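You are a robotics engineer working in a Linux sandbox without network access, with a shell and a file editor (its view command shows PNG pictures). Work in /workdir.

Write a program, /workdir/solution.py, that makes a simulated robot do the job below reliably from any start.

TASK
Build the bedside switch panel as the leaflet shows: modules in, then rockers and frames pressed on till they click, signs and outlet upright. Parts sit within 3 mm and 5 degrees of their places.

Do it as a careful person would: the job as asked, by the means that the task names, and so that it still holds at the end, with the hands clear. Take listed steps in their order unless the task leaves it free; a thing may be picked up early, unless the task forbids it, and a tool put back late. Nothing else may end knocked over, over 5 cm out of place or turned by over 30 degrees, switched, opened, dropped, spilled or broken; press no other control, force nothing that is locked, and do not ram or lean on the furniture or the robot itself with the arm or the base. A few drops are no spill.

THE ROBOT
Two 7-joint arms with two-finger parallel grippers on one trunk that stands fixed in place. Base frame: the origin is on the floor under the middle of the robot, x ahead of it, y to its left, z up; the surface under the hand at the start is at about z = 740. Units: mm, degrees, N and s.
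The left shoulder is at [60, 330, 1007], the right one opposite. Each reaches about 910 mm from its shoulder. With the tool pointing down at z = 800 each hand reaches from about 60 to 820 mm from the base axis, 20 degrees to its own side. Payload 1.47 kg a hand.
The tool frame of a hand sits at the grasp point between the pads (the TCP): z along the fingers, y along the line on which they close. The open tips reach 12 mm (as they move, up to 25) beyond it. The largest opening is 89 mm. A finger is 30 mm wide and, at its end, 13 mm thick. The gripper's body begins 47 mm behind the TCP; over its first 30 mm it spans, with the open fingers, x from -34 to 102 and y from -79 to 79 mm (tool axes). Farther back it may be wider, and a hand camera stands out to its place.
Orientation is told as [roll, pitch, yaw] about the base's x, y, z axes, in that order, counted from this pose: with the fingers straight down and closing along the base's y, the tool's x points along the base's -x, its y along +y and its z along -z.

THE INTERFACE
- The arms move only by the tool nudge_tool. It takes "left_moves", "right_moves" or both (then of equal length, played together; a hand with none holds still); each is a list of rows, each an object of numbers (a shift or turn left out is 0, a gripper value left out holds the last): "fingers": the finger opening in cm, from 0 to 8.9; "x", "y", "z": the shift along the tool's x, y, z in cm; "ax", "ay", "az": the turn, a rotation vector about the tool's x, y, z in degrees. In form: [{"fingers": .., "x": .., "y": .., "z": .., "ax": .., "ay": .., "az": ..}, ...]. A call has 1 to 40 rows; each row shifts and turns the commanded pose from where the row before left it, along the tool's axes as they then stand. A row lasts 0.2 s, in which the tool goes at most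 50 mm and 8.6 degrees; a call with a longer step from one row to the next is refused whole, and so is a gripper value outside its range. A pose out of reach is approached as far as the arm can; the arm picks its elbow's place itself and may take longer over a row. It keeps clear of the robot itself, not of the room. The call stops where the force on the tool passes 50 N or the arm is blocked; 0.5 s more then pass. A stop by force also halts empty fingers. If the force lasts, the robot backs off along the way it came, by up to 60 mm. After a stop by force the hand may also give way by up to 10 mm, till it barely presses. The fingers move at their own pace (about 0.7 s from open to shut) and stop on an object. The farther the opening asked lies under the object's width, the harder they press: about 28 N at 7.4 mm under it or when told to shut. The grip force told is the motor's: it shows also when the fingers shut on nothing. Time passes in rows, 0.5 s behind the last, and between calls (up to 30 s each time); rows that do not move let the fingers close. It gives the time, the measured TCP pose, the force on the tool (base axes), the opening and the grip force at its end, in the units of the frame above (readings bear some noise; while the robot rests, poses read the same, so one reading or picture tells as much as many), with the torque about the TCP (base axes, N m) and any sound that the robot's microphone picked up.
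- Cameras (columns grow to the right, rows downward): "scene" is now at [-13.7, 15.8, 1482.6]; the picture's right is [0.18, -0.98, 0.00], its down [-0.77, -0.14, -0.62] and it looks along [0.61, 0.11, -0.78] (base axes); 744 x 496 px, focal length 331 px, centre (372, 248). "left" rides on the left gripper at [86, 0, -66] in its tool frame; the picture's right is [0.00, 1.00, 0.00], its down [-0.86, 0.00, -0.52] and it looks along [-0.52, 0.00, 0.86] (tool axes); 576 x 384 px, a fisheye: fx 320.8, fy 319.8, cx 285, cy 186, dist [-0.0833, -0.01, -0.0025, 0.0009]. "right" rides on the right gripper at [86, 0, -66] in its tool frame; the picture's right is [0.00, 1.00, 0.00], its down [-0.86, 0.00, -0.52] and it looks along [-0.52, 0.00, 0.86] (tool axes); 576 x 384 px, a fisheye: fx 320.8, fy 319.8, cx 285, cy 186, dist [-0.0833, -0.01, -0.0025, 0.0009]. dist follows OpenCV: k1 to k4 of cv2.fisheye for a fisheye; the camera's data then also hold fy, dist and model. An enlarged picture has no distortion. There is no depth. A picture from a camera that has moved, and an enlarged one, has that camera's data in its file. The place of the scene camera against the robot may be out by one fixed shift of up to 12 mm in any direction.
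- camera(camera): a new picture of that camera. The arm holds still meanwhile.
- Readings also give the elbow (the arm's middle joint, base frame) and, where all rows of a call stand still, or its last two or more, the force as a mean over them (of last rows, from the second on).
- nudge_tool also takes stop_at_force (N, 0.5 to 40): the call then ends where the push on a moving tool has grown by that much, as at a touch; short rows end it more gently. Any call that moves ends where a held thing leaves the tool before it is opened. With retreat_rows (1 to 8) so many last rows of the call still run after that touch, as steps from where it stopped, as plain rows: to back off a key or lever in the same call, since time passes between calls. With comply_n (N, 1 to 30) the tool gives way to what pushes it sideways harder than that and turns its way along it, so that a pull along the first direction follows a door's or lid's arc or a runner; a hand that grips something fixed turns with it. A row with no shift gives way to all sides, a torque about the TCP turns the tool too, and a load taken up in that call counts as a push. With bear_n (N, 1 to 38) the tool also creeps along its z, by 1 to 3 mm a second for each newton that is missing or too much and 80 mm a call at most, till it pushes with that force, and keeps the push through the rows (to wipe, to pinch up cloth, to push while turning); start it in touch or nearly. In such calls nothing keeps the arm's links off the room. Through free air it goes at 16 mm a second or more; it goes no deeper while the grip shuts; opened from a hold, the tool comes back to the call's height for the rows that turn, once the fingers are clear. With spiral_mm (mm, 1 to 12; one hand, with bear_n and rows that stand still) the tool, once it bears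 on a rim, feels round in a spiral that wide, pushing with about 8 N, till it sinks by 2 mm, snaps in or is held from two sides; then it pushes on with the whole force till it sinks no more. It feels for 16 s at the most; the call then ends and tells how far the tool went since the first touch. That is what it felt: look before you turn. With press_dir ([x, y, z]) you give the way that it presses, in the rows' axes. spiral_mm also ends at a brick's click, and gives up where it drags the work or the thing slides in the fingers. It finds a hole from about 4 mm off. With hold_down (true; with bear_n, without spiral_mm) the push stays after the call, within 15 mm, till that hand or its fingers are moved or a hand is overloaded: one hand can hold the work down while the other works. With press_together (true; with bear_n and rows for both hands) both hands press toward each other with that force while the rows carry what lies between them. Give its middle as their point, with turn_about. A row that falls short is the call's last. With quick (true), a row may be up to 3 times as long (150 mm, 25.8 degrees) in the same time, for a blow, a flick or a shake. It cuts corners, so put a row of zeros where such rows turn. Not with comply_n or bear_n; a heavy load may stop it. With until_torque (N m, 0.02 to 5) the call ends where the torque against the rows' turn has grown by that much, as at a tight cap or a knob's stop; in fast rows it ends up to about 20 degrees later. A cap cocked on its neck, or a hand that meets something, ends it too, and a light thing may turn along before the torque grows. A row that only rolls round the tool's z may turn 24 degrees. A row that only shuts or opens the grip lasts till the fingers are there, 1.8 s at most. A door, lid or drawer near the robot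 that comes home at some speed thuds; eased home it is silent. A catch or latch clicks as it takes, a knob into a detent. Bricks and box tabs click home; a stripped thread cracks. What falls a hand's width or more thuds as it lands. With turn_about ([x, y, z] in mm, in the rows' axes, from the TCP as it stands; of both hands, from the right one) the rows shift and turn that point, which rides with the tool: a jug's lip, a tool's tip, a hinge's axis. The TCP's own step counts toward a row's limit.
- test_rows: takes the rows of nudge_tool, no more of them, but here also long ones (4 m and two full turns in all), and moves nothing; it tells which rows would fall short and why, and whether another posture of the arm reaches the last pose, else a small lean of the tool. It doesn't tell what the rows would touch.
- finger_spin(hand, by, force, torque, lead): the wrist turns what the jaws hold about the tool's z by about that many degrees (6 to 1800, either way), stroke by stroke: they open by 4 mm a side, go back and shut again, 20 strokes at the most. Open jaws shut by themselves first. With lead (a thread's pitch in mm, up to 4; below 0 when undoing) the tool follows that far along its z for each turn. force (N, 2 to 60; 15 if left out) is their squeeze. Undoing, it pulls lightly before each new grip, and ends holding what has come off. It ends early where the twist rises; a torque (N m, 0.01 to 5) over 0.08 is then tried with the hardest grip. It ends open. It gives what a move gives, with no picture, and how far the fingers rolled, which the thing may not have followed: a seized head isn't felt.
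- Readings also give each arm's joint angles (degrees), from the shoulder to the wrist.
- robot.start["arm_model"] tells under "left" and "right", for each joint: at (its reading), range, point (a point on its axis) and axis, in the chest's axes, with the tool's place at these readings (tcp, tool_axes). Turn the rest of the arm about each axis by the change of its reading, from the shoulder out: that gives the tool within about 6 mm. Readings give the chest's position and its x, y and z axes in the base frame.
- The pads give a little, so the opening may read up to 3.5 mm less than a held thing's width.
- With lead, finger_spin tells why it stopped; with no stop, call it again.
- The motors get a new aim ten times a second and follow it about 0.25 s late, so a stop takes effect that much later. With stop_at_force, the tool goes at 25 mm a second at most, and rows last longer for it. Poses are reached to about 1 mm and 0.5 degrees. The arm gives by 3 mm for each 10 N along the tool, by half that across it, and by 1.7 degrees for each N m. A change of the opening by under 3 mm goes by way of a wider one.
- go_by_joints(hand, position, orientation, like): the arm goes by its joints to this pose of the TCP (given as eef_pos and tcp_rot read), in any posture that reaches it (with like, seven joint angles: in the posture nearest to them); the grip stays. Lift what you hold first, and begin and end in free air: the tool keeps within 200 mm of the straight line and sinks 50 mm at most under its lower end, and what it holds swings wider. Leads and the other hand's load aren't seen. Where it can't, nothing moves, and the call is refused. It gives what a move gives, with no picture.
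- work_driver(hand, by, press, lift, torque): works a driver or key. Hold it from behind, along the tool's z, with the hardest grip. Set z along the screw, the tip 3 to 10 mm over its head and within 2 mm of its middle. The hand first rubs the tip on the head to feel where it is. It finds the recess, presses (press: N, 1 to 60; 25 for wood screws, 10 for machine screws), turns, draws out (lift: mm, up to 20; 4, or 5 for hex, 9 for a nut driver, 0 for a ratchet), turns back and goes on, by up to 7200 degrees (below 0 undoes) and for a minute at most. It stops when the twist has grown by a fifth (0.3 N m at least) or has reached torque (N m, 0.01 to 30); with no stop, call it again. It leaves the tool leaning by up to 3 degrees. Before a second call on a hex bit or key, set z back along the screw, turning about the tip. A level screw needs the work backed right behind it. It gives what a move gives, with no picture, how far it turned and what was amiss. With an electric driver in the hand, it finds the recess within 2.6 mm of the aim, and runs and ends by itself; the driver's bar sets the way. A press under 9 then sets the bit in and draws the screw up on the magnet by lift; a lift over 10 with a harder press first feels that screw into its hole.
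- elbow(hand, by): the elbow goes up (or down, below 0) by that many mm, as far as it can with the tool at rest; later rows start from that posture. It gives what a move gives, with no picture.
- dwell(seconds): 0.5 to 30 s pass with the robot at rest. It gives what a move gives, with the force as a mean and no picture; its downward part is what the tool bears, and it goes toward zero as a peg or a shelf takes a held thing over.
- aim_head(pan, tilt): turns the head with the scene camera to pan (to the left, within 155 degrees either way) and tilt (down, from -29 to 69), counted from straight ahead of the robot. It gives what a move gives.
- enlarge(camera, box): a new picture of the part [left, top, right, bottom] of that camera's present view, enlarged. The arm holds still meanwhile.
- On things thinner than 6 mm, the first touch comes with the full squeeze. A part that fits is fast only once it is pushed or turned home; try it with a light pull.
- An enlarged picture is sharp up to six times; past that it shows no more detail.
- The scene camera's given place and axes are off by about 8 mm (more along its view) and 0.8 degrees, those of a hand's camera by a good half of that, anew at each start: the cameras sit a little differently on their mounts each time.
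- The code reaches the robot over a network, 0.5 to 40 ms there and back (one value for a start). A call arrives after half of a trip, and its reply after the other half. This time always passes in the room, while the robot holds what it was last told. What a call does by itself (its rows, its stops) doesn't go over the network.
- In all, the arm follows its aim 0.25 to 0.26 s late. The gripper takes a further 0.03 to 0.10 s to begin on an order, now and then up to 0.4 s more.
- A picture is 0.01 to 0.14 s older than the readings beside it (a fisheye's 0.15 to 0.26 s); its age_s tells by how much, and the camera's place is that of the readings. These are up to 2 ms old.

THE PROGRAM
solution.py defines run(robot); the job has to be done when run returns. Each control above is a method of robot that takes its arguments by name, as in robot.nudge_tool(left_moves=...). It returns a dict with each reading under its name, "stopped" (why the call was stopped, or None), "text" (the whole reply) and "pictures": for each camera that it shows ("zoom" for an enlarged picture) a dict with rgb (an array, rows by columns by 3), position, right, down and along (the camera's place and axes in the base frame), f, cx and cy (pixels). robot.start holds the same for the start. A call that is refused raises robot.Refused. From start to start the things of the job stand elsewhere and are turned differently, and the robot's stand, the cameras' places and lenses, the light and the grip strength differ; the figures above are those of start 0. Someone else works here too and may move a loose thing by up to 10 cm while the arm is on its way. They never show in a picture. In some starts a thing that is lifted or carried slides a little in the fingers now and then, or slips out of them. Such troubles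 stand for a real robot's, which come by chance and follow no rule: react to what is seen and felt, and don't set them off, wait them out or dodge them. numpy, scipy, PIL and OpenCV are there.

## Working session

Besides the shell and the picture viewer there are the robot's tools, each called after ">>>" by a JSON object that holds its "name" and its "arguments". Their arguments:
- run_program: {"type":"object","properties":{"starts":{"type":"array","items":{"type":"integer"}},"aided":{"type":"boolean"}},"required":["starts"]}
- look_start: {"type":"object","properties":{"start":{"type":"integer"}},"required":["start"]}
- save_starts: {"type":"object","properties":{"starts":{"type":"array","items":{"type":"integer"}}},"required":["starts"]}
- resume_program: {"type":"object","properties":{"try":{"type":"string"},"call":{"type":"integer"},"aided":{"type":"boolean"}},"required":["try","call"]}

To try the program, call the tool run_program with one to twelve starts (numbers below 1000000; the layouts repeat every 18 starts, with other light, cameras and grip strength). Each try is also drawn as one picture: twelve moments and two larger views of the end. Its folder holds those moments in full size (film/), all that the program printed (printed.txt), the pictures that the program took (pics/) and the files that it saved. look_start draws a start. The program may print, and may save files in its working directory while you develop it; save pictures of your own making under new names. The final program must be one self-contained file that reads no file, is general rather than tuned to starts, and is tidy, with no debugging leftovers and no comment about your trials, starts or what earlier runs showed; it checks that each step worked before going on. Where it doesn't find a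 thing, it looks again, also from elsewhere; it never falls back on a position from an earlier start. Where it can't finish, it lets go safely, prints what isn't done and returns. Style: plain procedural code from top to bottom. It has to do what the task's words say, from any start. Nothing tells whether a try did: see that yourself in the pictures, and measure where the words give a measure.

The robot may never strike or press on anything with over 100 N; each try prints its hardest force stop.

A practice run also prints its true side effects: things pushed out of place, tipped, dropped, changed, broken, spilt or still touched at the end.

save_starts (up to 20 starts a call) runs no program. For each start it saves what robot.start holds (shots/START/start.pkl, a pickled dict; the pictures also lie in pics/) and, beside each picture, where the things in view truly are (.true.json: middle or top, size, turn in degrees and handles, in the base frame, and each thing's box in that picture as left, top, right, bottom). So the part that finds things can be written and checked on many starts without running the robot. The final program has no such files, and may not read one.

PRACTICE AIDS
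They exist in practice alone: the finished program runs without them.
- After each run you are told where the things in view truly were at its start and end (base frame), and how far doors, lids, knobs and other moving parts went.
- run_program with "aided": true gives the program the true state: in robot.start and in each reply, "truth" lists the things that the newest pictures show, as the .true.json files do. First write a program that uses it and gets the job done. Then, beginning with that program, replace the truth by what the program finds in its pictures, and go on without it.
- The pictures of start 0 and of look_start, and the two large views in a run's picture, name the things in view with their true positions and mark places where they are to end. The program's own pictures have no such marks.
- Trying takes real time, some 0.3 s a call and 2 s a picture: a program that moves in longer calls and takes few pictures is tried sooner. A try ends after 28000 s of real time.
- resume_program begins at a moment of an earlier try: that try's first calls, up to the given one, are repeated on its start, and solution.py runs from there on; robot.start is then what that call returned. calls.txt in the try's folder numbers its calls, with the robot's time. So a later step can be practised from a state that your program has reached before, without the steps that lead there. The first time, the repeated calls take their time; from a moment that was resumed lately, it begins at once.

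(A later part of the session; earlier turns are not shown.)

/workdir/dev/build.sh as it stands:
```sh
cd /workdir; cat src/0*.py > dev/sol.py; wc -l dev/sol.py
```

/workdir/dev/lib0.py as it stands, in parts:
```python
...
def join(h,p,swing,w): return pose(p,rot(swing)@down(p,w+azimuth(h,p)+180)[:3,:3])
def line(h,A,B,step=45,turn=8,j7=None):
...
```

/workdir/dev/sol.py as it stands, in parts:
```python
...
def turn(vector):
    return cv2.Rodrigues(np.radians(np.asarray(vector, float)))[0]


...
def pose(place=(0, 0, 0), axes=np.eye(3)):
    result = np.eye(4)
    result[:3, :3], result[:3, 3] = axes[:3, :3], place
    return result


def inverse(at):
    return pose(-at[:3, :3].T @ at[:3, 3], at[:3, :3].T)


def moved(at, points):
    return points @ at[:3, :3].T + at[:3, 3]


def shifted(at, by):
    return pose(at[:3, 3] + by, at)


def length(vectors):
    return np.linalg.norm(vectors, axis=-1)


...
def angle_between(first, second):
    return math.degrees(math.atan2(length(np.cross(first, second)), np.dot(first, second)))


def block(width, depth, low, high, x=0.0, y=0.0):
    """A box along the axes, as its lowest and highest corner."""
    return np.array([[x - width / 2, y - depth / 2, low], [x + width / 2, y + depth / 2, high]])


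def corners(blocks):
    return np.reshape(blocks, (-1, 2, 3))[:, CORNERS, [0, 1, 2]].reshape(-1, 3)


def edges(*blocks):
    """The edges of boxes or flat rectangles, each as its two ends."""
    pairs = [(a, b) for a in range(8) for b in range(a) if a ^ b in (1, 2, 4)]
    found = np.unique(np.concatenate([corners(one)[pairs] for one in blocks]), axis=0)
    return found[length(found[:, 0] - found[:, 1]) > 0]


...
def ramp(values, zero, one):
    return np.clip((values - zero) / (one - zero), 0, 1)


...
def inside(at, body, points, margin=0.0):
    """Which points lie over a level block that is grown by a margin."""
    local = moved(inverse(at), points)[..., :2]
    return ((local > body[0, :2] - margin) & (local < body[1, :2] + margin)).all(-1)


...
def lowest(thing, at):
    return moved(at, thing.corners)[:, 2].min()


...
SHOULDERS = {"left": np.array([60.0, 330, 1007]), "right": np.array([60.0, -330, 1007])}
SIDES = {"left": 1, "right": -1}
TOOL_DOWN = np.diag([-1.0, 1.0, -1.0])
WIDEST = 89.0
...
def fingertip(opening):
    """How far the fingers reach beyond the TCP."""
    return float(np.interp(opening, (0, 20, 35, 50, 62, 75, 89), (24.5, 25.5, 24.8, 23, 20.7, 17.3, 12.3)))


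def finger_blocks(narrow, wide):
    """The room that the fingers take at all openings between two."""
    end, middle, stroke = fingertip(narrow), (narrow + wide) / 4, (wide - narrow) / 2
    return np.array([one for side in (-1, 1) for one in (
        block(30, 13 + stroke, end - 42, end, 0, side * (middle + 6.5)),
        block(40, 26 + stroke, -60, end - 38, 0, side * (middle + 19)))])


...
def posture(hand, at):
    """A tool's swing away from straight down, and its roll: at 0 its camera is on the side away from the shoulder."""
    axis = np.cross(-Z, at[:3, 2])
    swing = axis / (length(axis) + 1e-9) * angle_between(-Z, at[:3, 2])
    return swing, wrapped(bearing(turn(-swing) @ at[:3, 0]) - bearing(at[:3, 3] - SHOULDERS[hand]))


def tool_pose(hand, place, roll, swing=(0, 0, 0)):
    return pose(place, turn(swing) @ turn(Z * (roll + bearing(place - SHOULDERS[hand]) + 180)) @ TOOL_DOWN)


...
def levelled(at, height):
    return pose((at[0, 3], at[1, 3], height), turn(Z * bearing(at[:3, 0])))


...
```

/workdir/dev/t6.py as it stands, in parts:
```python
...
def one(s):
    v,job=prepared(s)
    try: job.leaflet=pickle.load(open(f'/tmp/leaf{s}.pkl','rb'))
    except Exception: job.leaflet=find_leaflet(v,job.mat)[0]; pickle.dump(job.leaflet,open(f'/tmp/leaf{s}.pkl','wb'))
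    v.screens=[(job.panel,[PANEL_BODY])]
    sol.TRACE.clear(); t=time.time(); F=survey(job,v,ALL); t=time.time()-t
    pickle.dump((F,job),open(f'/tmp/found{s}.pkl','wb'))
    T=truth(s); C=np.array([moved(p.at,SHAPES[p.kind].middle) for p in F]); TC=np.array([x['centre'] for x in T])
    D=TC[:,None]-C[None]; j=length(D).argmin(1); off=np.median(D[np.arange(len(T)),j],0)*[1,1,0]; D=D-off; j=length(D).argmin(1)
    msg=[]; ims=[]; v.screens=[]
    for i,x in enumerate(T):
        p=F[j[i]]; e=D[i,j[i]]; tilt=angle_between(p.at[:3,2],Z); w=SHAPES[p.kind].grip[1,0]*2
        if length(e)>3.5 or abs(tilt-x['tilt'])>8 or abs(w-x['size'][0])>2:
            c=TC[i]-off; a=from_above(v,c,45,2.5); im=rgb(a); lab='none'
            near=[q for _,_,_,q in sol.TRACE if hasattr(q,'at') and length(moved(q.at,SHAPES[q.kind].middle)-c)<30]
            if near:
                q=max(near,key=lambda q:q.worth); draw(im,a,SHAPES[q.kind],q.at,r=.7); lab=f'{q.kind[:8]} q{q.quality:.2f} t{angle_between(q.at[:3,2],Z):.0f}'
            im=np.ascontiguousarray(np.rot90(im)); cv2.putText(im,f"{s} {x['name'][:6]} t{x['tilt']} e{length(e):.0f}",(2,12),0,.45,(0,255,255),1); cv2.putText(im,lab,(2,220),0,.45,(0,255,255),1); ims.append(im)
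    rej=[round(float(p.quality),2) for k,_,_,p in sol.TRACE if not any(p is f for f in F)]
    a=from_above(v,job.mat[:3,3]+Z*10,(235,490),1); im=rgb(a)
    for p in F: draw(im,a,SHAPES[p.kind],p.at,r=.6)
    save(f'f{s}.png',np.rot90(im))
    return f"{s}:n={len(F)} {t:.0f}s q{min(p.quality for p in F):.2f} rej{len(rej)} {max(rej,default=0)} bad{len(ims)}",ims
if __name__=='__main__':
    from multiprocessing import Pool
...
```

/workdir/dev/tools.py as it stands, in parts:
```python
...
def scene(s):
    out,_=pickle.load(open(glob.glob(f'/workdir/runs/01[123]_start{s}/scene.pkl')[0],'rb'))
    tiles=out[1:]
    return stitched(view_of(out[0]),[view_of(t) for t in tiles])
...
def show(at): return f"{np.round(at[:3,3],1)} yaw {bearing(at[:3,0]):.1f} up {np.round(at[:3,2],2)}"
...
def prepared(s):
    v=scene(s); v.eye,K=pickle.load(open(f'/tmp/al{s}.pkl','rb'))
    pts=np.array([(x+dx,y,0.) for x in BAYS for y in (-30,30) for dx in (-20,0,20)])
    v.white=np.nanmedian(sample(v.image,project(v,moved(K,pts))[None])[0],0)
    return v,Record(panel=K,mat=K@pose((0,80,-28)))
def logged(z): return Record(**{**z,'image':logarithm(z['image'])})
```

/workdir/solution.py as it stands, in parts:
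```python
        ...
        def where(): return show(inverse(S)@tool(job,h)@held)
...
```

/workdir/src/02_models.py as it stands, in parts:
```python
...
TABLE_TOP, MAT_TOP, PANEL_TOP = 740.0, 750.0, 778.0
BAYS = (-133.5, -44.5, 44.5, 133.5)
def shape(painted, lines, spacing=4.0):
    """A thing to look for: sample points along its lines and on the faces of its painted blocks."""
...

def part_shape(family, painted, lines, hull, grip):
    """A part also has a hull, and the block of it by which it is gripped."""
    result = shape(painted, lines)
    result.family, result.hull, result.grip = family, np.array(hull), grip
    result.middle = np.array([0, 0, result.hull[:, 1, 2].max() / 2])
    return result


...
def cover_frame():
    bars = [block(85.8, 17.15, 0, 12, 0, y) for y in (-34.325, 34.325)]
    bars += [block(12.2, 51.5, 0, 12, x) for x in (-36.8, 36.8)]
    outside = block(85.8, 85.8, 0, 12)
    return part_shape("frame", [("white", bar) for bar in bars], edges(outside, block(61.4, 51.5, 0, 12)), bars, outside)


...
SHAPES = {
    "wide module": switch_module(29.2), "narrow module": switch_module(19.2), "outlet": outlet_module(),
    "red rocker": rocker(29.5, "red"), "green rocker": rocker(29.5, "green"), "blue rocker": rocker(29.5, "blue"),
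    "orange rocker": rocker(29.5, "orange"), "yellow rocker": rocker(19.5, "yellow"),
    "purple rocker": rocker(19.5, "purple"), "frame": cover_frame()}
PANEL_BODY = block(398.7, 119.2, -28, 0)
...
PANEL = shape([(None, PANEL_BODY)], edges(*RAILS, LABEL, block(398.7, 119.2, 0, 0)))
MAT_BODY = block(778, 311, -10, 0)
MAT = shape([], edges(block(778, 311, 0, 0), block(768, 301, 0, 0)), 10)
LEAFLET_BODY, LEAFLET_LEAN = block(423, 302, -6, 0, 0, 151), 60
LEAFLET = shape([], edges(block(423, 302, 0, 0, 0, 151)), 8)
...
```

View /workdir/pics/a.png

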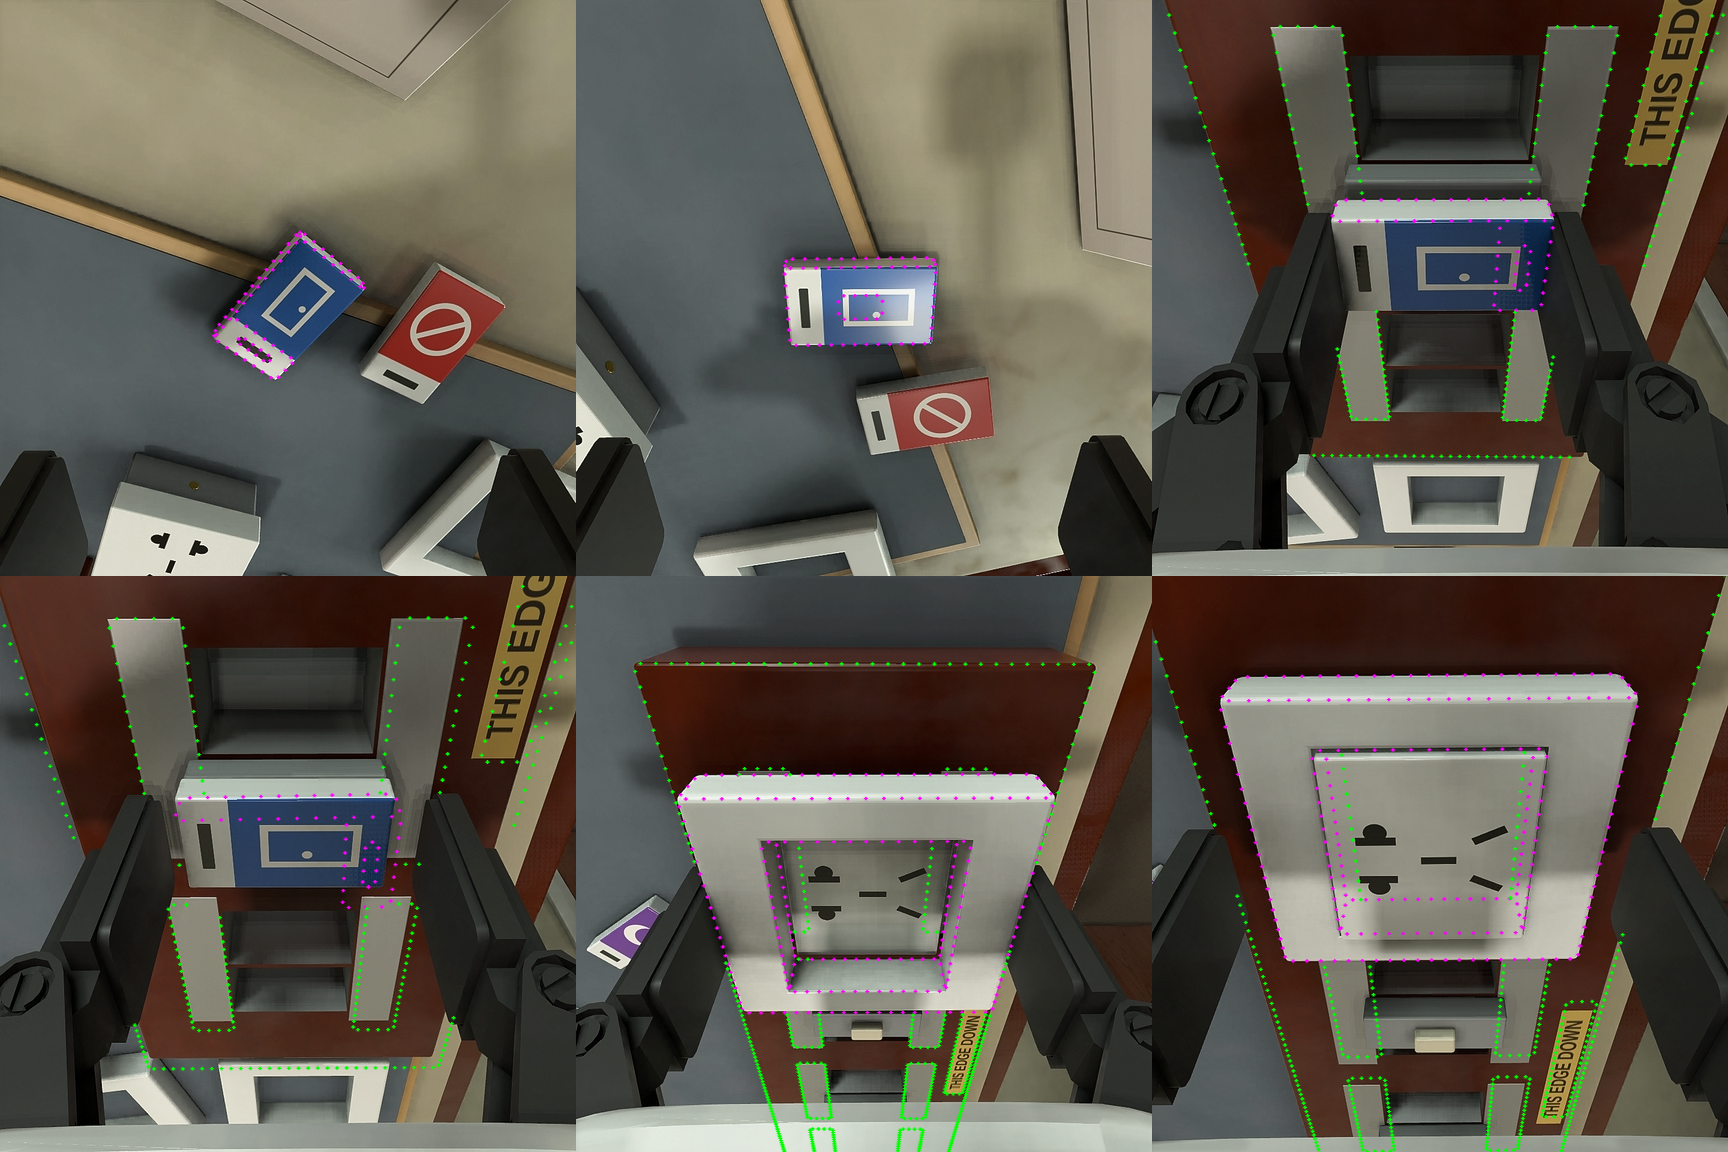

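View /workdir/pics/b.png

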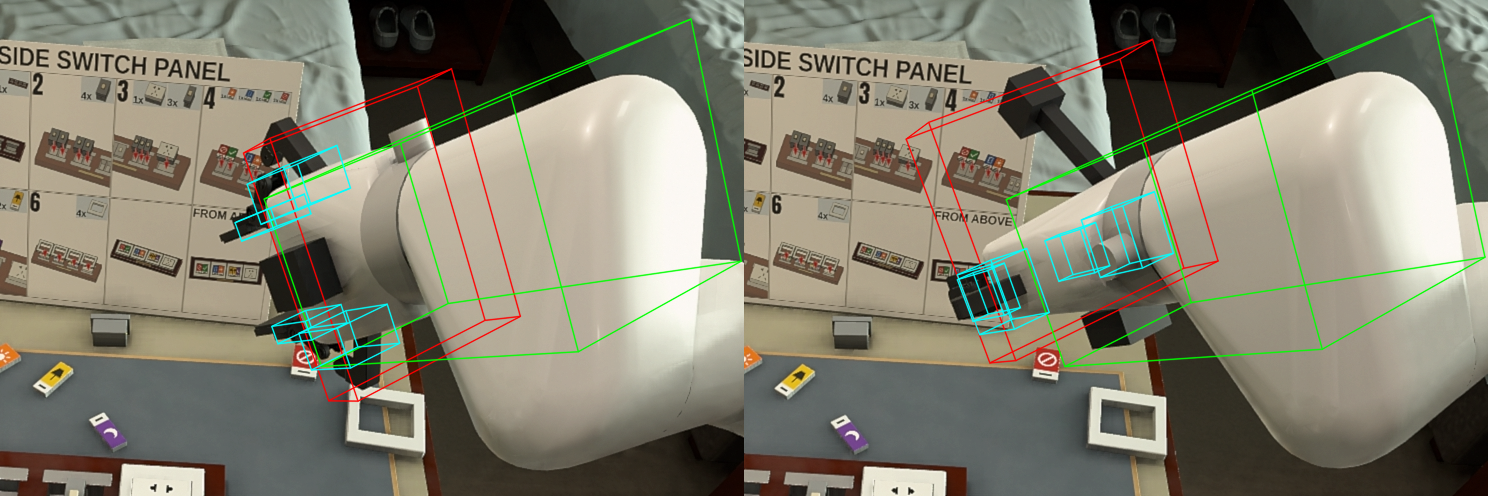

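```bash
cd /workdir; python - <<'E'
import re
p='src/02_models.py'; s=open(p).read()
s=s.replace('''def part_shape(family, painted, lines, hull, grip):
    """A part also has a hull, and the block of it by which it is gripped."""
    result = shape(painted, lines)
    result.family, result.hull, result.grip = family, np.array(hull), grip
''','''def part_shape(family, painted, lines, hull, grip, bars=()):
    """A part also has a hull, and handles: blocks of it, each with an axis along which fingers can close on it."""
    result = shape(painted, lines)
    result.family, result.hull, result.handles = family, np.array(hull), [(grip, 1), (grip, 0), *bars]
''')
s=s.replace('''    return part_shape("frame", [("white", bar) for bar in bars], edges(outside, block(61.4, 51.5, 0, 12)), bars, outside)
''','''    return part_shape("frame", [("white", bar) for bar in bars], edges(outside, block(61.4, 51.5, 0, 12)), bars, outside,
                      zip(bars, (1, 1, 0, 0)))
''')
s=s.replace('''MAT_BODY = block(778, 311, -10, 0)
MAT = shape([], edges(block(778, 311, 0, 0), block(768, 301, 0, 0)), 10)
''','''MAT_BODY = block(778, 315.6, -10, 0)
MAT = shape([], edges(block(778, 315.6, 0, 0), block(768, 305.6, 0, 0)), 10)
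''')
s+='''

def seat_for(kind, x, offset=0.0):
    """A part's place in the panel, the height from which it is guided, and how far off its middle it is
    gripped, so that the fingers pass the neighbour that is already in."""
    depth, rim = {"module": (-22, 0), "outlet": (-22, 0), "rocker": (8, 12), "frame": (0, 16)}[SHAPES[kind].family]
    return Record(kind=kind, at=pose((x, 0, depth)), guided=rim - depth, offset=offset)


WIDE_PLACES = [(bay + x, offset) for bay in BAYS[:2] for x, offset in ((-15.2, 0), (15.2, 4))]
NARROW_PLACES = [(BAYS[2], 0), (BAYS[2] - 20.3, -8), (BAYS[2] + 20.3, 8)]
LEAFLET_STEPS = [
    [seat_for("wide module", *place) for place in WIDE_PLACES],
    [seat_for("outlet", BAYS[3])] + [seat_for("narrow module", *place) for place in NARROW_PLACES],
    [seat_for(colour + " rocker", *place) for colour, place in zip(("red", "green", "blue", "orange"), WIDE_PLACES)],
    [seat_for(colour + " rocker", *place) for colour, place in zip(("yellow", "yellow", "purple"), NARROW_PLACES)],
    [seat_for("frame", bay) for bay in BAYS]]
'''
open(p,'w').write(s)
E
cat > src/07_plan.py <<'E'


# ---------------------------------------------------------------- planning grips

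PALM = np.array([block(72, 162, -77, -44), block(38, 40, -86, -44, 86), block(120, 112, -200, -85, -8),
                 block(130, 130, -310, -200)])
TABLE_BODY = block(4000, 4000, 0, TABLE_TOP)
TILTS = (-28, -14, 0, 14, 28, 42, 55)


def gaps(poses, blocks, things):
    """For each pose of the blocks, how far they keep from the things; below 0 they overlap."""
    result = np.full(len(poses), np.inf)
    middles, halves = blocks.mean(1), np.ptp(blocks, axis=1) / 2
    for at, others in things:
        others = np.asarray(others)
        relative = inverse(at) @ poses
        own = relative[:, :3, :3].transpose(0, 2, 1)
        crossed = np.cross(np.eye(3)[:, None], own[:, None]).reshape(-1, 9, 3) + 1e-7
        normals = np.concatenate([np.broadcast_to(np.eye(3), own.shape), own, crossed / length(crossed)[..., None]], 1)
        normals = normals.transpose(0, 2, 1)
        apart = ((middles @ own + relative[:, None, :3, 3]) @ normals)[:, :, None] - (others.mean(1) @ normals)[:, None]
        spans = (halves @ np.abs(own @ normals))[:, :, None] + (np.ptp(others, axis=1) / 2 @ np.abs(normals))[:, None]
        result = np.minimum(result, (np.abs(apart) - spans).max(3).min((1, 2)))
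    return result


def seated(job):
    return [(job.panel @ seat.at, SHAPES[seat.kind].hull) for seat in job.done]


def surroundings(job, part):
    """What a hand has to keep off while it handles a part: things beside it, and floors under it."""
    others = [(other.at, SHAPES[other.kind].hull) for other in job.loose if other is not part] + job.blocked
    panel = [(job.panel, [PANEL_BODY])] + seated(job)
    floors = [(np.eye(4), [TABLE_BODY]), (job.mat, [MAT_BODY + [[-2, -2, 0], [2, 2, 0]]])]
    return Record(things=others + [(job.leaflet, [LEAFLET_BODY + [[-3, 0, 0], [3, 3, 3]]])], panel=panel, floors=floors)


def clearance(scene, poses, width, opening, on_panel=False):
    """For each pose of a hand that closes on a width: how far it keeps from the things, and from the floors."""
    fingers = finger_blocks(width, opening)
    things, floors = (scene.things, scene.floors + scene.panel) if on_panel else (scene.things + scene.panel, scene.floors)
    middle, spread = poses[:, :3, 3].mean(0), np.ptp(poses[:, :2, 3], axis=0).max()

    def near(reach):
        return [(at, blocks) for at, blocks in things if length(at[:2, 3] - middle[:2]) < reach + spread + np.abs(blocks).max()]

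    return (np.minimum(gaps(poses, fingers, near(110)), gaps(poses, PALM, near(230) + floors)),
            gaps(poses, fingers, floors))


def reach_left(hand, poses):
    """For each tool pose, how much farther the arm could stretch; below 0 it or its wrist cannot get there."""
    fingers, outward = poses[:, :3, 2], (poses[:, :3, 3] - SHOULDERS[hand]) * [1, 1, 0]
    distance = length(outward)
    outward = outward / distance[:, None]
    lean_out, lean_aside = (fingers * outward).sum(1), np.cross(outward, fingers)[:, 2]
    back = fingers * lean_out[:, None] - outward
    wrist = poses[:, :3, 3] - 247 * fingers + 76 * back / length(back)[:, None] - SHOULDERS[hand]
    stretch = np.maximum(length(wrist), length(wrist + Z * 85))
    rolled = (poses[:, :3, 0] * outward).sum(1) < -0.85 * length(poses[:, :2, 0])
    awkward = rolled | (np.abs(lean_aside) > np.where(lean_out > 0.4, 0.35, 0.55)) | (lean_out < -0.55)
    return np.where(awkward, -1, np.minimum(638 - stretch, distance - 170 - 300 * np.maximum(lean_out, 0)))


def ease(job, hand, poses):
    """How comfortable tool poses are for an arm; minus infinity for those that it cannot take."""
    left = reach_left(hand, poses)
    return np.where(left > 0, ramp(left, 0, 60) + 0.5 * (hand == job.hand), -np.inf)


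def grip_pose(thing, offset, half_turns, rise):
    """The tool's pose in a part's frame when it holds the part square, by its ends, to put it in."""
    handle = thing.handles[0][0]
    height = handle[0, 2] + 1.4 + rise + fingertip(np.ptp(handle[:, 1]))
    return pose((offset, 0, height), turn(Z * 180 * half_turns) @ TOOL_DOWN)


def on_panel(job, part):
    return bool(inside(job.panel, PANEL_BODY, moved(part.at, SHAPES[part.kind].middle)))


def straight_plans(job, scene, part, seat, margin):
    """Ways to take a part straight to its seat, the best first."""
    thing = SHAPES[part.kind]
    if angle_between(part.at[:3, 2], Z) > 20:
        return []
    width = np.ptp(thing.handles[0][0][:, 1])
    choices = list(itertools.product((0,) if seat.offset else (0, -3, 3), (0, 1), (0, 1.5)))
    grips = np.array([grip_pose(thing, seat.offset + shift, half, rise) for shift, half, rise in choices])
    merits = -np.array([abs(shift) / 4 + rise for shift, _, rise in choices])
    ends = [job.panel @ seat.at @ pose(axes=turn(Z * angle)) for angle in ((0, 180) if thing.family in ("module", "frame") else (0,))]
    if seat.offset and len(ends) == 2:
        grips, merits = np.concatenate([grips, ends[0] @ inverse(ends[0]) @ pose(axes=turn(Z * 180)) @ grips]), np.tile(merits, 2)
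    found = []
    for play in (12, 7):
        opening = min(width + play, WIDEST)
        beside, below = clearance(scene, part.at @ grips, width, opening, on_panel(job, part))
        fits = np.where((beside > margin) & (below > 0.4), merits + 2 * ramp(beside, 0, 5) + play / 10, -np.inf)
        for hand, end in itertools.product(SIDES, ends):
            finals = end @ grips
            rolls = np.array([[posture(hand, at)[1] for at in poses] for poses in (part.at @ grips, finals)])
            away = np.abs(moved(inverse(job.panel @ seat.at), finals[:, :3, 3])[:, 0] - seat.offset) < 3.5
            totals = fits + ease(job, hand, part.at @ grips) + ease(job, hand, finals) - np.abs(rolls[0] - rolls[1]) / 200
            totals = np.where(away, totals - ramp(np.abs(rolls).max(0), 115, 150), -np.inf)
            best = totals.argmax()
            found.append(Record(merit=totals[best], hand=hand, grip=part.at @ grips[best], end=finals[best], width=width,
                                opening=opening, rest=None))
    return sorted((plan for plan in found if np.isfinite(plan.merit)), key=lambda plan: -plan.merit)


def upper_side(at):
    """The axis of a part, with its sign, that points up the most."""
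    axis = np.abs(at[2, :3]).argmax()
    return np.eye(3)[axis] * np.sign(at[2, axis])


def holds(job, scene, part, margin):
    """Sets of like ways to take hold of a part: for each handle, side and tilt, the tool poses and their merits."""
    thing = SHAPES[part.kind]
    for (handle, axis), side in itertools.product(thing.handles, (1, -1)):
        across, size = side * part.at[:3, axis], np.ptp(handle, axis=0)
        if abs(across[2]) > 0.68:
            continue
        ahead = np.cross(across, -Z) / length(across[:2])
        upright = pose(moved(part.at, handle.mean(0)), np.array([ahead, across, np.cross(ahead, across)]).T)
        counts = np.where(np.arange(3) == axis, 1, np.ceil(size / 1.5)).astype(int)
        face = moved(part.at, handle[0] + (np.indices(counts).reshape(3, -1).T + 0.5) / counts * size)
        bottom = moved(inverse(upright) @ part.at, corners(handle))[:, 2].max()
        width, opening = size[axis], min(size[axis] + 10, WIDEST)
        shifts = np.array(list(itertools.product(range(-12, 13, 4), (-12, -8, -5, -3, -1.5, 3))))
        shifts = shifts[np.abs(shifts[:, 0]) < 5] if thing.family == "frame" else shifts
        for tilt in TILTS:
            lift = bottom - 15 * abs(math.sin(math.radians(tilt)))
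            poses = np.array([upright @ pose((x, 0, lift + z), turn(Y * tilt)) for x, z in shifts])
            local = (face - poses[:, None, :3, 3]) @ poses[0, :3, :3]
            covered = ((np.abs(local[..., 0]) < 14.5) & (local[..., 2] < -0.4) & (local[..., 2] > -34)).mean(1)
            area = covered * size.prod() / width
            poses = poses @ pose((0, 0, -fingertip(width)))
            use = (area > 30) & (np.maximum(*(reach_left(hand, poses) for hand in SIDES)) > 0)
            if use.any():
                beside, below = clearance(scene, poses[use], width, opening, on_panel(job, part))
                below = np.minimum(below, gaps(poses[use], finger_blocks(width, width), [(
                    pose(Z * (lowest(thing, part.at) - TABLE_TOP)), [TABLE_BODY])]))
                merits = 3 * ramp(area[use], 0, 140) + 2 * ramp(beside, 0, 6) + ramp(below, 0, 5) - np.abs(shifts[use, 0]) / 30
                merits -= (abs(tilt) + 2 * max(-tilt, 0)) / 100 + (opening - width < 6) + abs(across[2])
                fits = (beside > margin) & (below > 0.8)
                if fits.any():
                    yield Record(poses=poses[use][fits], merits=merits[fits], width=width, opening=opening, axis=axis)


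def set_downs(thing, held, up):
    """Tilts of the tool at which a held part, when let go, settles with a side up; each with a toll."""
    toward = held[:3, :3] @ up
    if abs(toward[1]) > 0.3:
        return []
    exact = math.degrees(math.atan2(toward[0], -toward[2]))
    sizes = np.ptp(thing.hull[0] if up @ Z and thing.family != "frame" else thing.corners, axis=0)
    tipping = math.degrees(math.atan2(np.abs(np.cross(held[1, :3], up)) @ sizes, np.abs(up) @ np.ptp(thing.corners, axis=0)))
    tilts = [(exact + share * 0.55 * tipping, abs(share)) for share in (0, -0.5, 0.5, -1, 1)]
    return [(tilt, toll + (abs(tilt) + 2 * max(-tilt, 0)) / 60) for tilt, toll in tilts if TILTS[0] - 1 <= tilt <= TILTS[-1] + 1]


def height_in_hand(thing, held, width, tilt):
    """With the tool at a tilt: how high its TCP and its fingers are over the held part's lowest corner."""
    tilted = pose(axes=TOOL_DOWN @ turn(Y * tilt))
    bottom = lowest(thing, tilted @ held)
    return -bottom, moved(tilted, corners(finger_blocks(width, width)))[:, 2].min() - bottom


def regrips(job, scene, part, margin, shift):
    """Ways to take a part and set it down more nearly face up or, if a shift will do, just elsewhere; best first."""
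    thing, now = SHAPES[part.kind], upper_side(part.at)
    ups = [up for up in np.concatenate([np.eye(3), -np.eye(3)]) if up @ Z > now @ Z or shift and up @ now > 0]
    found = []
    for hold in holds(job, scene, part, margin) if ups else ():
        helds = [inverse(at) @ part.at for at in hold.poses]
        for up in ups:
            for tilt, toll in set_downs(thing, helds[0], up):
                free = np.array([height_in_hand(thing, held, hold.width, tilt)[1] for held in helds])
                for hand in SIDES:
                    merits = np.where(free > 1, hold.merits + ramp(free, 0, 4) + ease(job, hand, hold.poses), -np.inf)
                    best = merits.argmax()
                    found.append(Record(merit=merits[best] - toll + 10 * (up @ Z), hand=hand, grip=hold.poses[best],
                                        held=helds[best], width=hold.width, opening=hold.opening, tilt=tilt, up=up))
    return sorted((plan for plan in found if np.isfinite(plan.merit)), key=lambda plan: -plan.merit)


def free_spots(job, scene):
    """Spots on the mat, well apart, each with the room around it."""
    grid = moved(job.mat, np.array(list(itertools.product(range(-348, 349, 12), range(-120, 121, 12), [2]))))
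    room = gaps(np.array([pose(spot) for spot in grid]), block(0, 0, 0, 0)[None], scene.things + scene.panel)
    spots = []
    for k in np.argsort(-np.minimum(room, 60) + length(grid - job.panel[:3, 3]) / 1000):
        if room[k] > 18 and all(length(grid[k] - spot) > 35 for spot, _ in spots):
            spots.append((grid[k], room[k]))
    return spots


def put_downs(job, scene, part, seat, plan):
    """The plan of a regrip, completed by places on the mat where it can end; the best first."""
    thing, hand = SHAPES[part.kind], plan.hand
    height = MAT_TOP + height_in_hand(thing, plan.held, plan.width, plan.tilt)[0]
    takers = [one for one in SIDES if length((job.panel @ seat.at)[:2, 3] - SHOULDERS[one][:2]) < 700]
    ends, merits = [], []
    for (spot, room), roll in itertools.product(scene.spots, range(-135, 136, 15)):
        end = tool_pose(hand, spot, roll) @ pose(axes=turn(Y * plan.tilt))
        end[:3, 3] = np.r_[(spot - (moved(end @ plan.held, thing.middle) - end[:3, 3]))[:2], height]
        outward = (spot - SHOULDERS[hand])[:2]
        if plan.up @ Z > 0:
            merit = 2 * ramp(min(length((spot - SHOULDERS[one])[:2]) for one in takers), 705, 660) - 9 * all(
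                length((spot - SHOULDERS[one])[:2]) > 705 for one in takers)
        else:
            hinge = (end @ plan.held)[:2, 0 if plan.up @ Y else 1]
            merit = 2 * ramp(length(outward), 640, 560) - 4 * abs(hinge @ outward) / length(outward)
        way = length(spot - part.at[:3, 3]) + length(spot - (job.panel @ seat.at)[:3, 3])
        ends.append(end)
        merits.append(merit + 2 * ramp(room, 20, 60) - way / 400 - abs(roll) / 200)
    if not ends:
        return []
    ends = np.array(ends)
    merits = merits + ease(job, hand, ends)
    best = [k for k in np.argsort(-merits)[:80] if np.isfinite(merits[k])]
    if not best:
        return []
    room = np.minimum(clearance(scene, ends[best], plan.width, plan.opening)[0],
                      gaps(ends[best] @ plan.held, thing.hull, scene.things + scene.panel) - 3)
    found = []
    for merit, end in sorted(zip(merits[best][room > 4] + 2 * ramp(room[room > 4], 4, 14), ends[best][room > 4]), key=lambda one: -one[0]):
        if all(length((end - other.end)[:3, 3]) > 30 or (end[:3, 0] @ other.end[:3, 0]) < 0.7 for other in found):
            found.append(Record(**vars(plan), end=end, rest=come_to_rest(thing, end @ plan.held, plan.up)))
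    return found


def come_to_rest(thing, at, up):
    """The pose in which a part ends that is let go on one edge and falls flat, with a side up."""
    axis = np.cross(at[:3, :3] @ up, Z)
    points = moved(at, thing.corners)
    edge = points[points[:, 2].argmin()]
    fall = turn(axis / (length(axis) + 1e-9) * angle_between(at[:3, :3] @ up, Z))
    rest = pose(edge, fall) @ pose(-edge) @ at
    return shifted(rest, Z * (MAT_TOP - lowest(thing, rest)))


def plans(job, scene, part, seat, margin, shift=True):
    """Ways to take a part to its seat, or to a spot from where it can go on; the best first."""
    yield from straight_plans(job, scene, part, seat, margin)
    tried = 0
    for regrip in regrips(job, scene, part, margin, shift)[:60 if shift else 8]:
        for plan in put_downs(job, scene, part, seat, regrip)[:2]:
            if any(plans(job, scene, Record(kind=part.kind, at=plan.rest), seat, 2.5, False)):
                yield plan
            tried += 1
        if tried > (30 if shift else 4):
            return
E
sh dev/build.sh; cd dev; sed -i 's/pose((0,80,-28))/pose((0,82.4,-28))/' tools.py; sed -i 's/SHAPES\[p.kind\].grip\[1,0\]/SHAPES[p.kind].handles[0][0][1,0]/' t6.py
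cat > t10.py <<'E'
from tools import *
def desc(plan,part):
    b=lambda at: (np.round(posture(plan.hand,at)[1]), np.round(angle_between(-Z,at[:3,2])*np.sign(at[2,0]+1e-9)))
    return f"{plan.hand[0]} w{plan.width:.0f} {b(plan.grip)}->{b(plan.end)} " + ('' if plan.rest is None else f"up{plan.up.astype(int)} {plan.rest[:2,3].round()}")
def one(s):
    F,job=pickle.load(open(f'/tmp/found{s}.pkl','rb')); job.mat=job.panel@pose((0,82.4,-28))
    job.loose=F; job.done=[]; job.blocked=[]; job.hand=None; out=[]; n=0; T=0; sw=0
    for p in F:
        if angle_between(p.at[:3,2],Z)<8: p.at=levelled(p.at,round(lowest(SHAPES[p.kind],p.at),-1))
    for seat in sum(LEAFLET_STEPS,[]):
        C=[p for p in job.loose if p.kind==seat.kind]
        if not C: out.append(f'none {seat.kind}'); continue
        part=min(C,key=lambda p:length(p.at[:3,3]-(job.panel@seat.at)[:3,3])+300*(p.at[2,2]<.9)); line=[]
        for k in range(5):
            t=time.time(); scene=surroundings(job,part); scene.spots=free_spots(job,scene)
            for margin in (2.5,0.5,-2):
                plan=next(plans(job,scene,part,seat,margin),None)
                if plan: break
            t=time.time()-t; T+=t
            if plan is None: line.append(f'FAIL {show(part.at)} {t:.1f}s'); break
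            n+=1; sw+=job.hand!=plan.hand; job.hand=plan.hand
            if plan.rest is None and margin>2: break
            line.append(desc(plan,part)+f' m{margin} {t:.1f}s')
            if plan.rest is None: break
            part.at=plan.rest
        job.loose=[p for p in job.loose if p is not part]; job.done.append(seat)
        if line: out.append(seat.kind+': '+' | '.join(line))
    return f'== {s} moves {n} switches {sw} {T:.0f}s\n'+'\n'.join(o for o in out if V or 'FAIL' in o or 'm0.5' in o or 'm-2' in o)
V='-v' in sys.argv
if __name__=='__main__':
    from multiprocessing import Pool
    for r in Pool(2).imap(one,[int(a) for a in sys.argv[1:] if a!='-v'] or range(18)): print(r.strip().replace('np.float64',''))
E
OMP_NUM_THREADS=1 python t10.py -v 0 14
```

```text
1078 dev/sol.py
== 0 moves 28 switches 6 19s
wide module: l w49 ((-38.0), (16.0))->((0.0), (30.0)) up[0 0 1] [553. 214.] m2.5 1.4s
wide module: l w49 ((22.0), (14.0))->((0.0), (10.0)) up[-1  0  0] [537. 218.] m2.5 1.5s | l w49 ((0.0), (-14.0))->((0.0), (55.0)) up[0 0 1] [631. 500.] m2.5 1.5s
narrow module: l w19 ((22.0), (0.0))->((0.0), (0.0)) up[0 0 1] [553. 214.] m2.5 1.1s
narrow module: l w49 ((34.0), (0.0))->((0.0), (-4.0)) up[-1  0  0] [537. 218.] m2.5 1.8s | l w49 ((0.0), (-28.0))->((-0.0), (55.0)) up[0 0 1] [635. 502.] m2.5 0.9s
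narrow module: l w49 ((67.0), (-28.0))->((-0.0), (46.0)) up[0 0 1] [637. 502.] m2.5 0.8s
red rocker: r w50 ((64.0), (0.0))->((0.0), (0.0)) up[0 0 1] [577.  10.] m2.5 0.8s
purple rocker: l w50 ((-25.0), (1.0))->((0.0), (-3.0)) up[0 0 1] [567.  81.] m2.5 1.7s
== 14 moves 22 switches 6 66s
wide module: l w49 ((39.0), (28.0))->((0.0), (24.0)) up[-1  0  0] [499.  -5.] m2.5 1.6s | l w49 ((0.0), (-14.0))->((0.0), (55.0)) up[0 0 1] [520. -83.] m2.5 1.3s
orange rocker: r w50 ((-64.0), (0.0))->((-15.0), (0.0)) up[0 0 1] [453.  93.] m2.5 1.0s
yellow rocker: l w50 ((57.0), (8.0))->((0.0), (9.0)) up[0 0 1] [451. 201.] m2.5 1.5s
purple rocker: FAIL [585.   39.6 748.4] yaw 1.2 up [ 0.03 -0.01 -1.  ] 52.8s
```

```bash
cd /workdir/dev; cat > t11.py <<'E'
from tools import *
from t10 import desc
F,job=pickle.load(open(f'/tmp/found14.pkl','rb')); job.mat=job.panel@pose((0,82.4,-28))
part=[p for p in F if p.kind=='purple rocker'][0]; job.loose=[part]; job.done=[]; job.blocked=[]; job.hand=None
seat=LEAFLET_STEPS[3][2]; scene=surroundings(job,part); scene.spots=free_spots(job,scene)
print(show(job.panel),len(scene.spots))
for k in range(3):
    t=time.time(); R=regrips(job,scene,part,2.5,k==0); print(show(part.at),len(R),time.time()-t,[(r.hand[0],r.up.astype(int).tolist(),round(r.tilt),round(r.merit,1)) for r in R[:4]])
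    if not R:
        print([(h.width,len(h.poses),round(angle_between(-Z,h.poses[0][:3,2]))) for h in holds(job,scene,part,2.5)]); break
    for r in R:
        P=put_downs(job,scene,part,seat,r)
        if P: break
    print(desc(P[0],part),len(P)); part=Record(kind=part.kind,at=P[0].rest)
E
python t11.py
```

```text
[322.5  20.9 778. ] yaw -90.0 up [0. 0. 1.] 100
[585.   39.6 748.4] yaw 1.2 up [ 0.03 -0.01 -1.  ] 35 0.21967196464538574 [('r', [0, 0, -1], 2, np.float64(-3.8)), ('r', [0, 0, -1], -17, np.float64(-5.2)), ('r', [0, 0, -1], 20, np.float64(-5.2)), ('l', [0, 0, -1], 12, np.float64(-5.2))]
r w50 (np.float64(146.0), np.float64(0.0))->(np.float64(0.0), np.float64(2.0)) up[ 0  0 -1] [489.  21.] 47
[488.9  20.9 758. ] yaw -140.7 up [-0.  0. -1.] 0 0.20979070663452148 []
[(np.float64(50.0), 1, 28), (np.float64(50.0), 7, 14), (np.float64(50.0), 21, 0), (np.float64(50.0), 7, 14), (np.float64(50.0), 3, 28), (np.float64(50.0), 3, 28), (np.float64(50.0), 7, 14), (np.float64(50.0), 21, 0), (np.float64(50.0), 7, 14), (np.float64(50.0), 3, 28), (np.float64(50.0), 3, 42), (np.float64(19.5), 7, 28), (np.float64(19.5), 14, 14), (np.float64(19.5), 21, 0), (np.float64(19.5), 14, 14), (np.float64(19.5), 7, 28), (np.float64(19.5), 6, 42), (np.float64(19.5), 6, 28), (np.float64(19.5), 14, 14), (np.float64(19.5), 21, 0), (np.float64(19.5), 14, 14), (np.float64(19.5), 7, 28)]
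```

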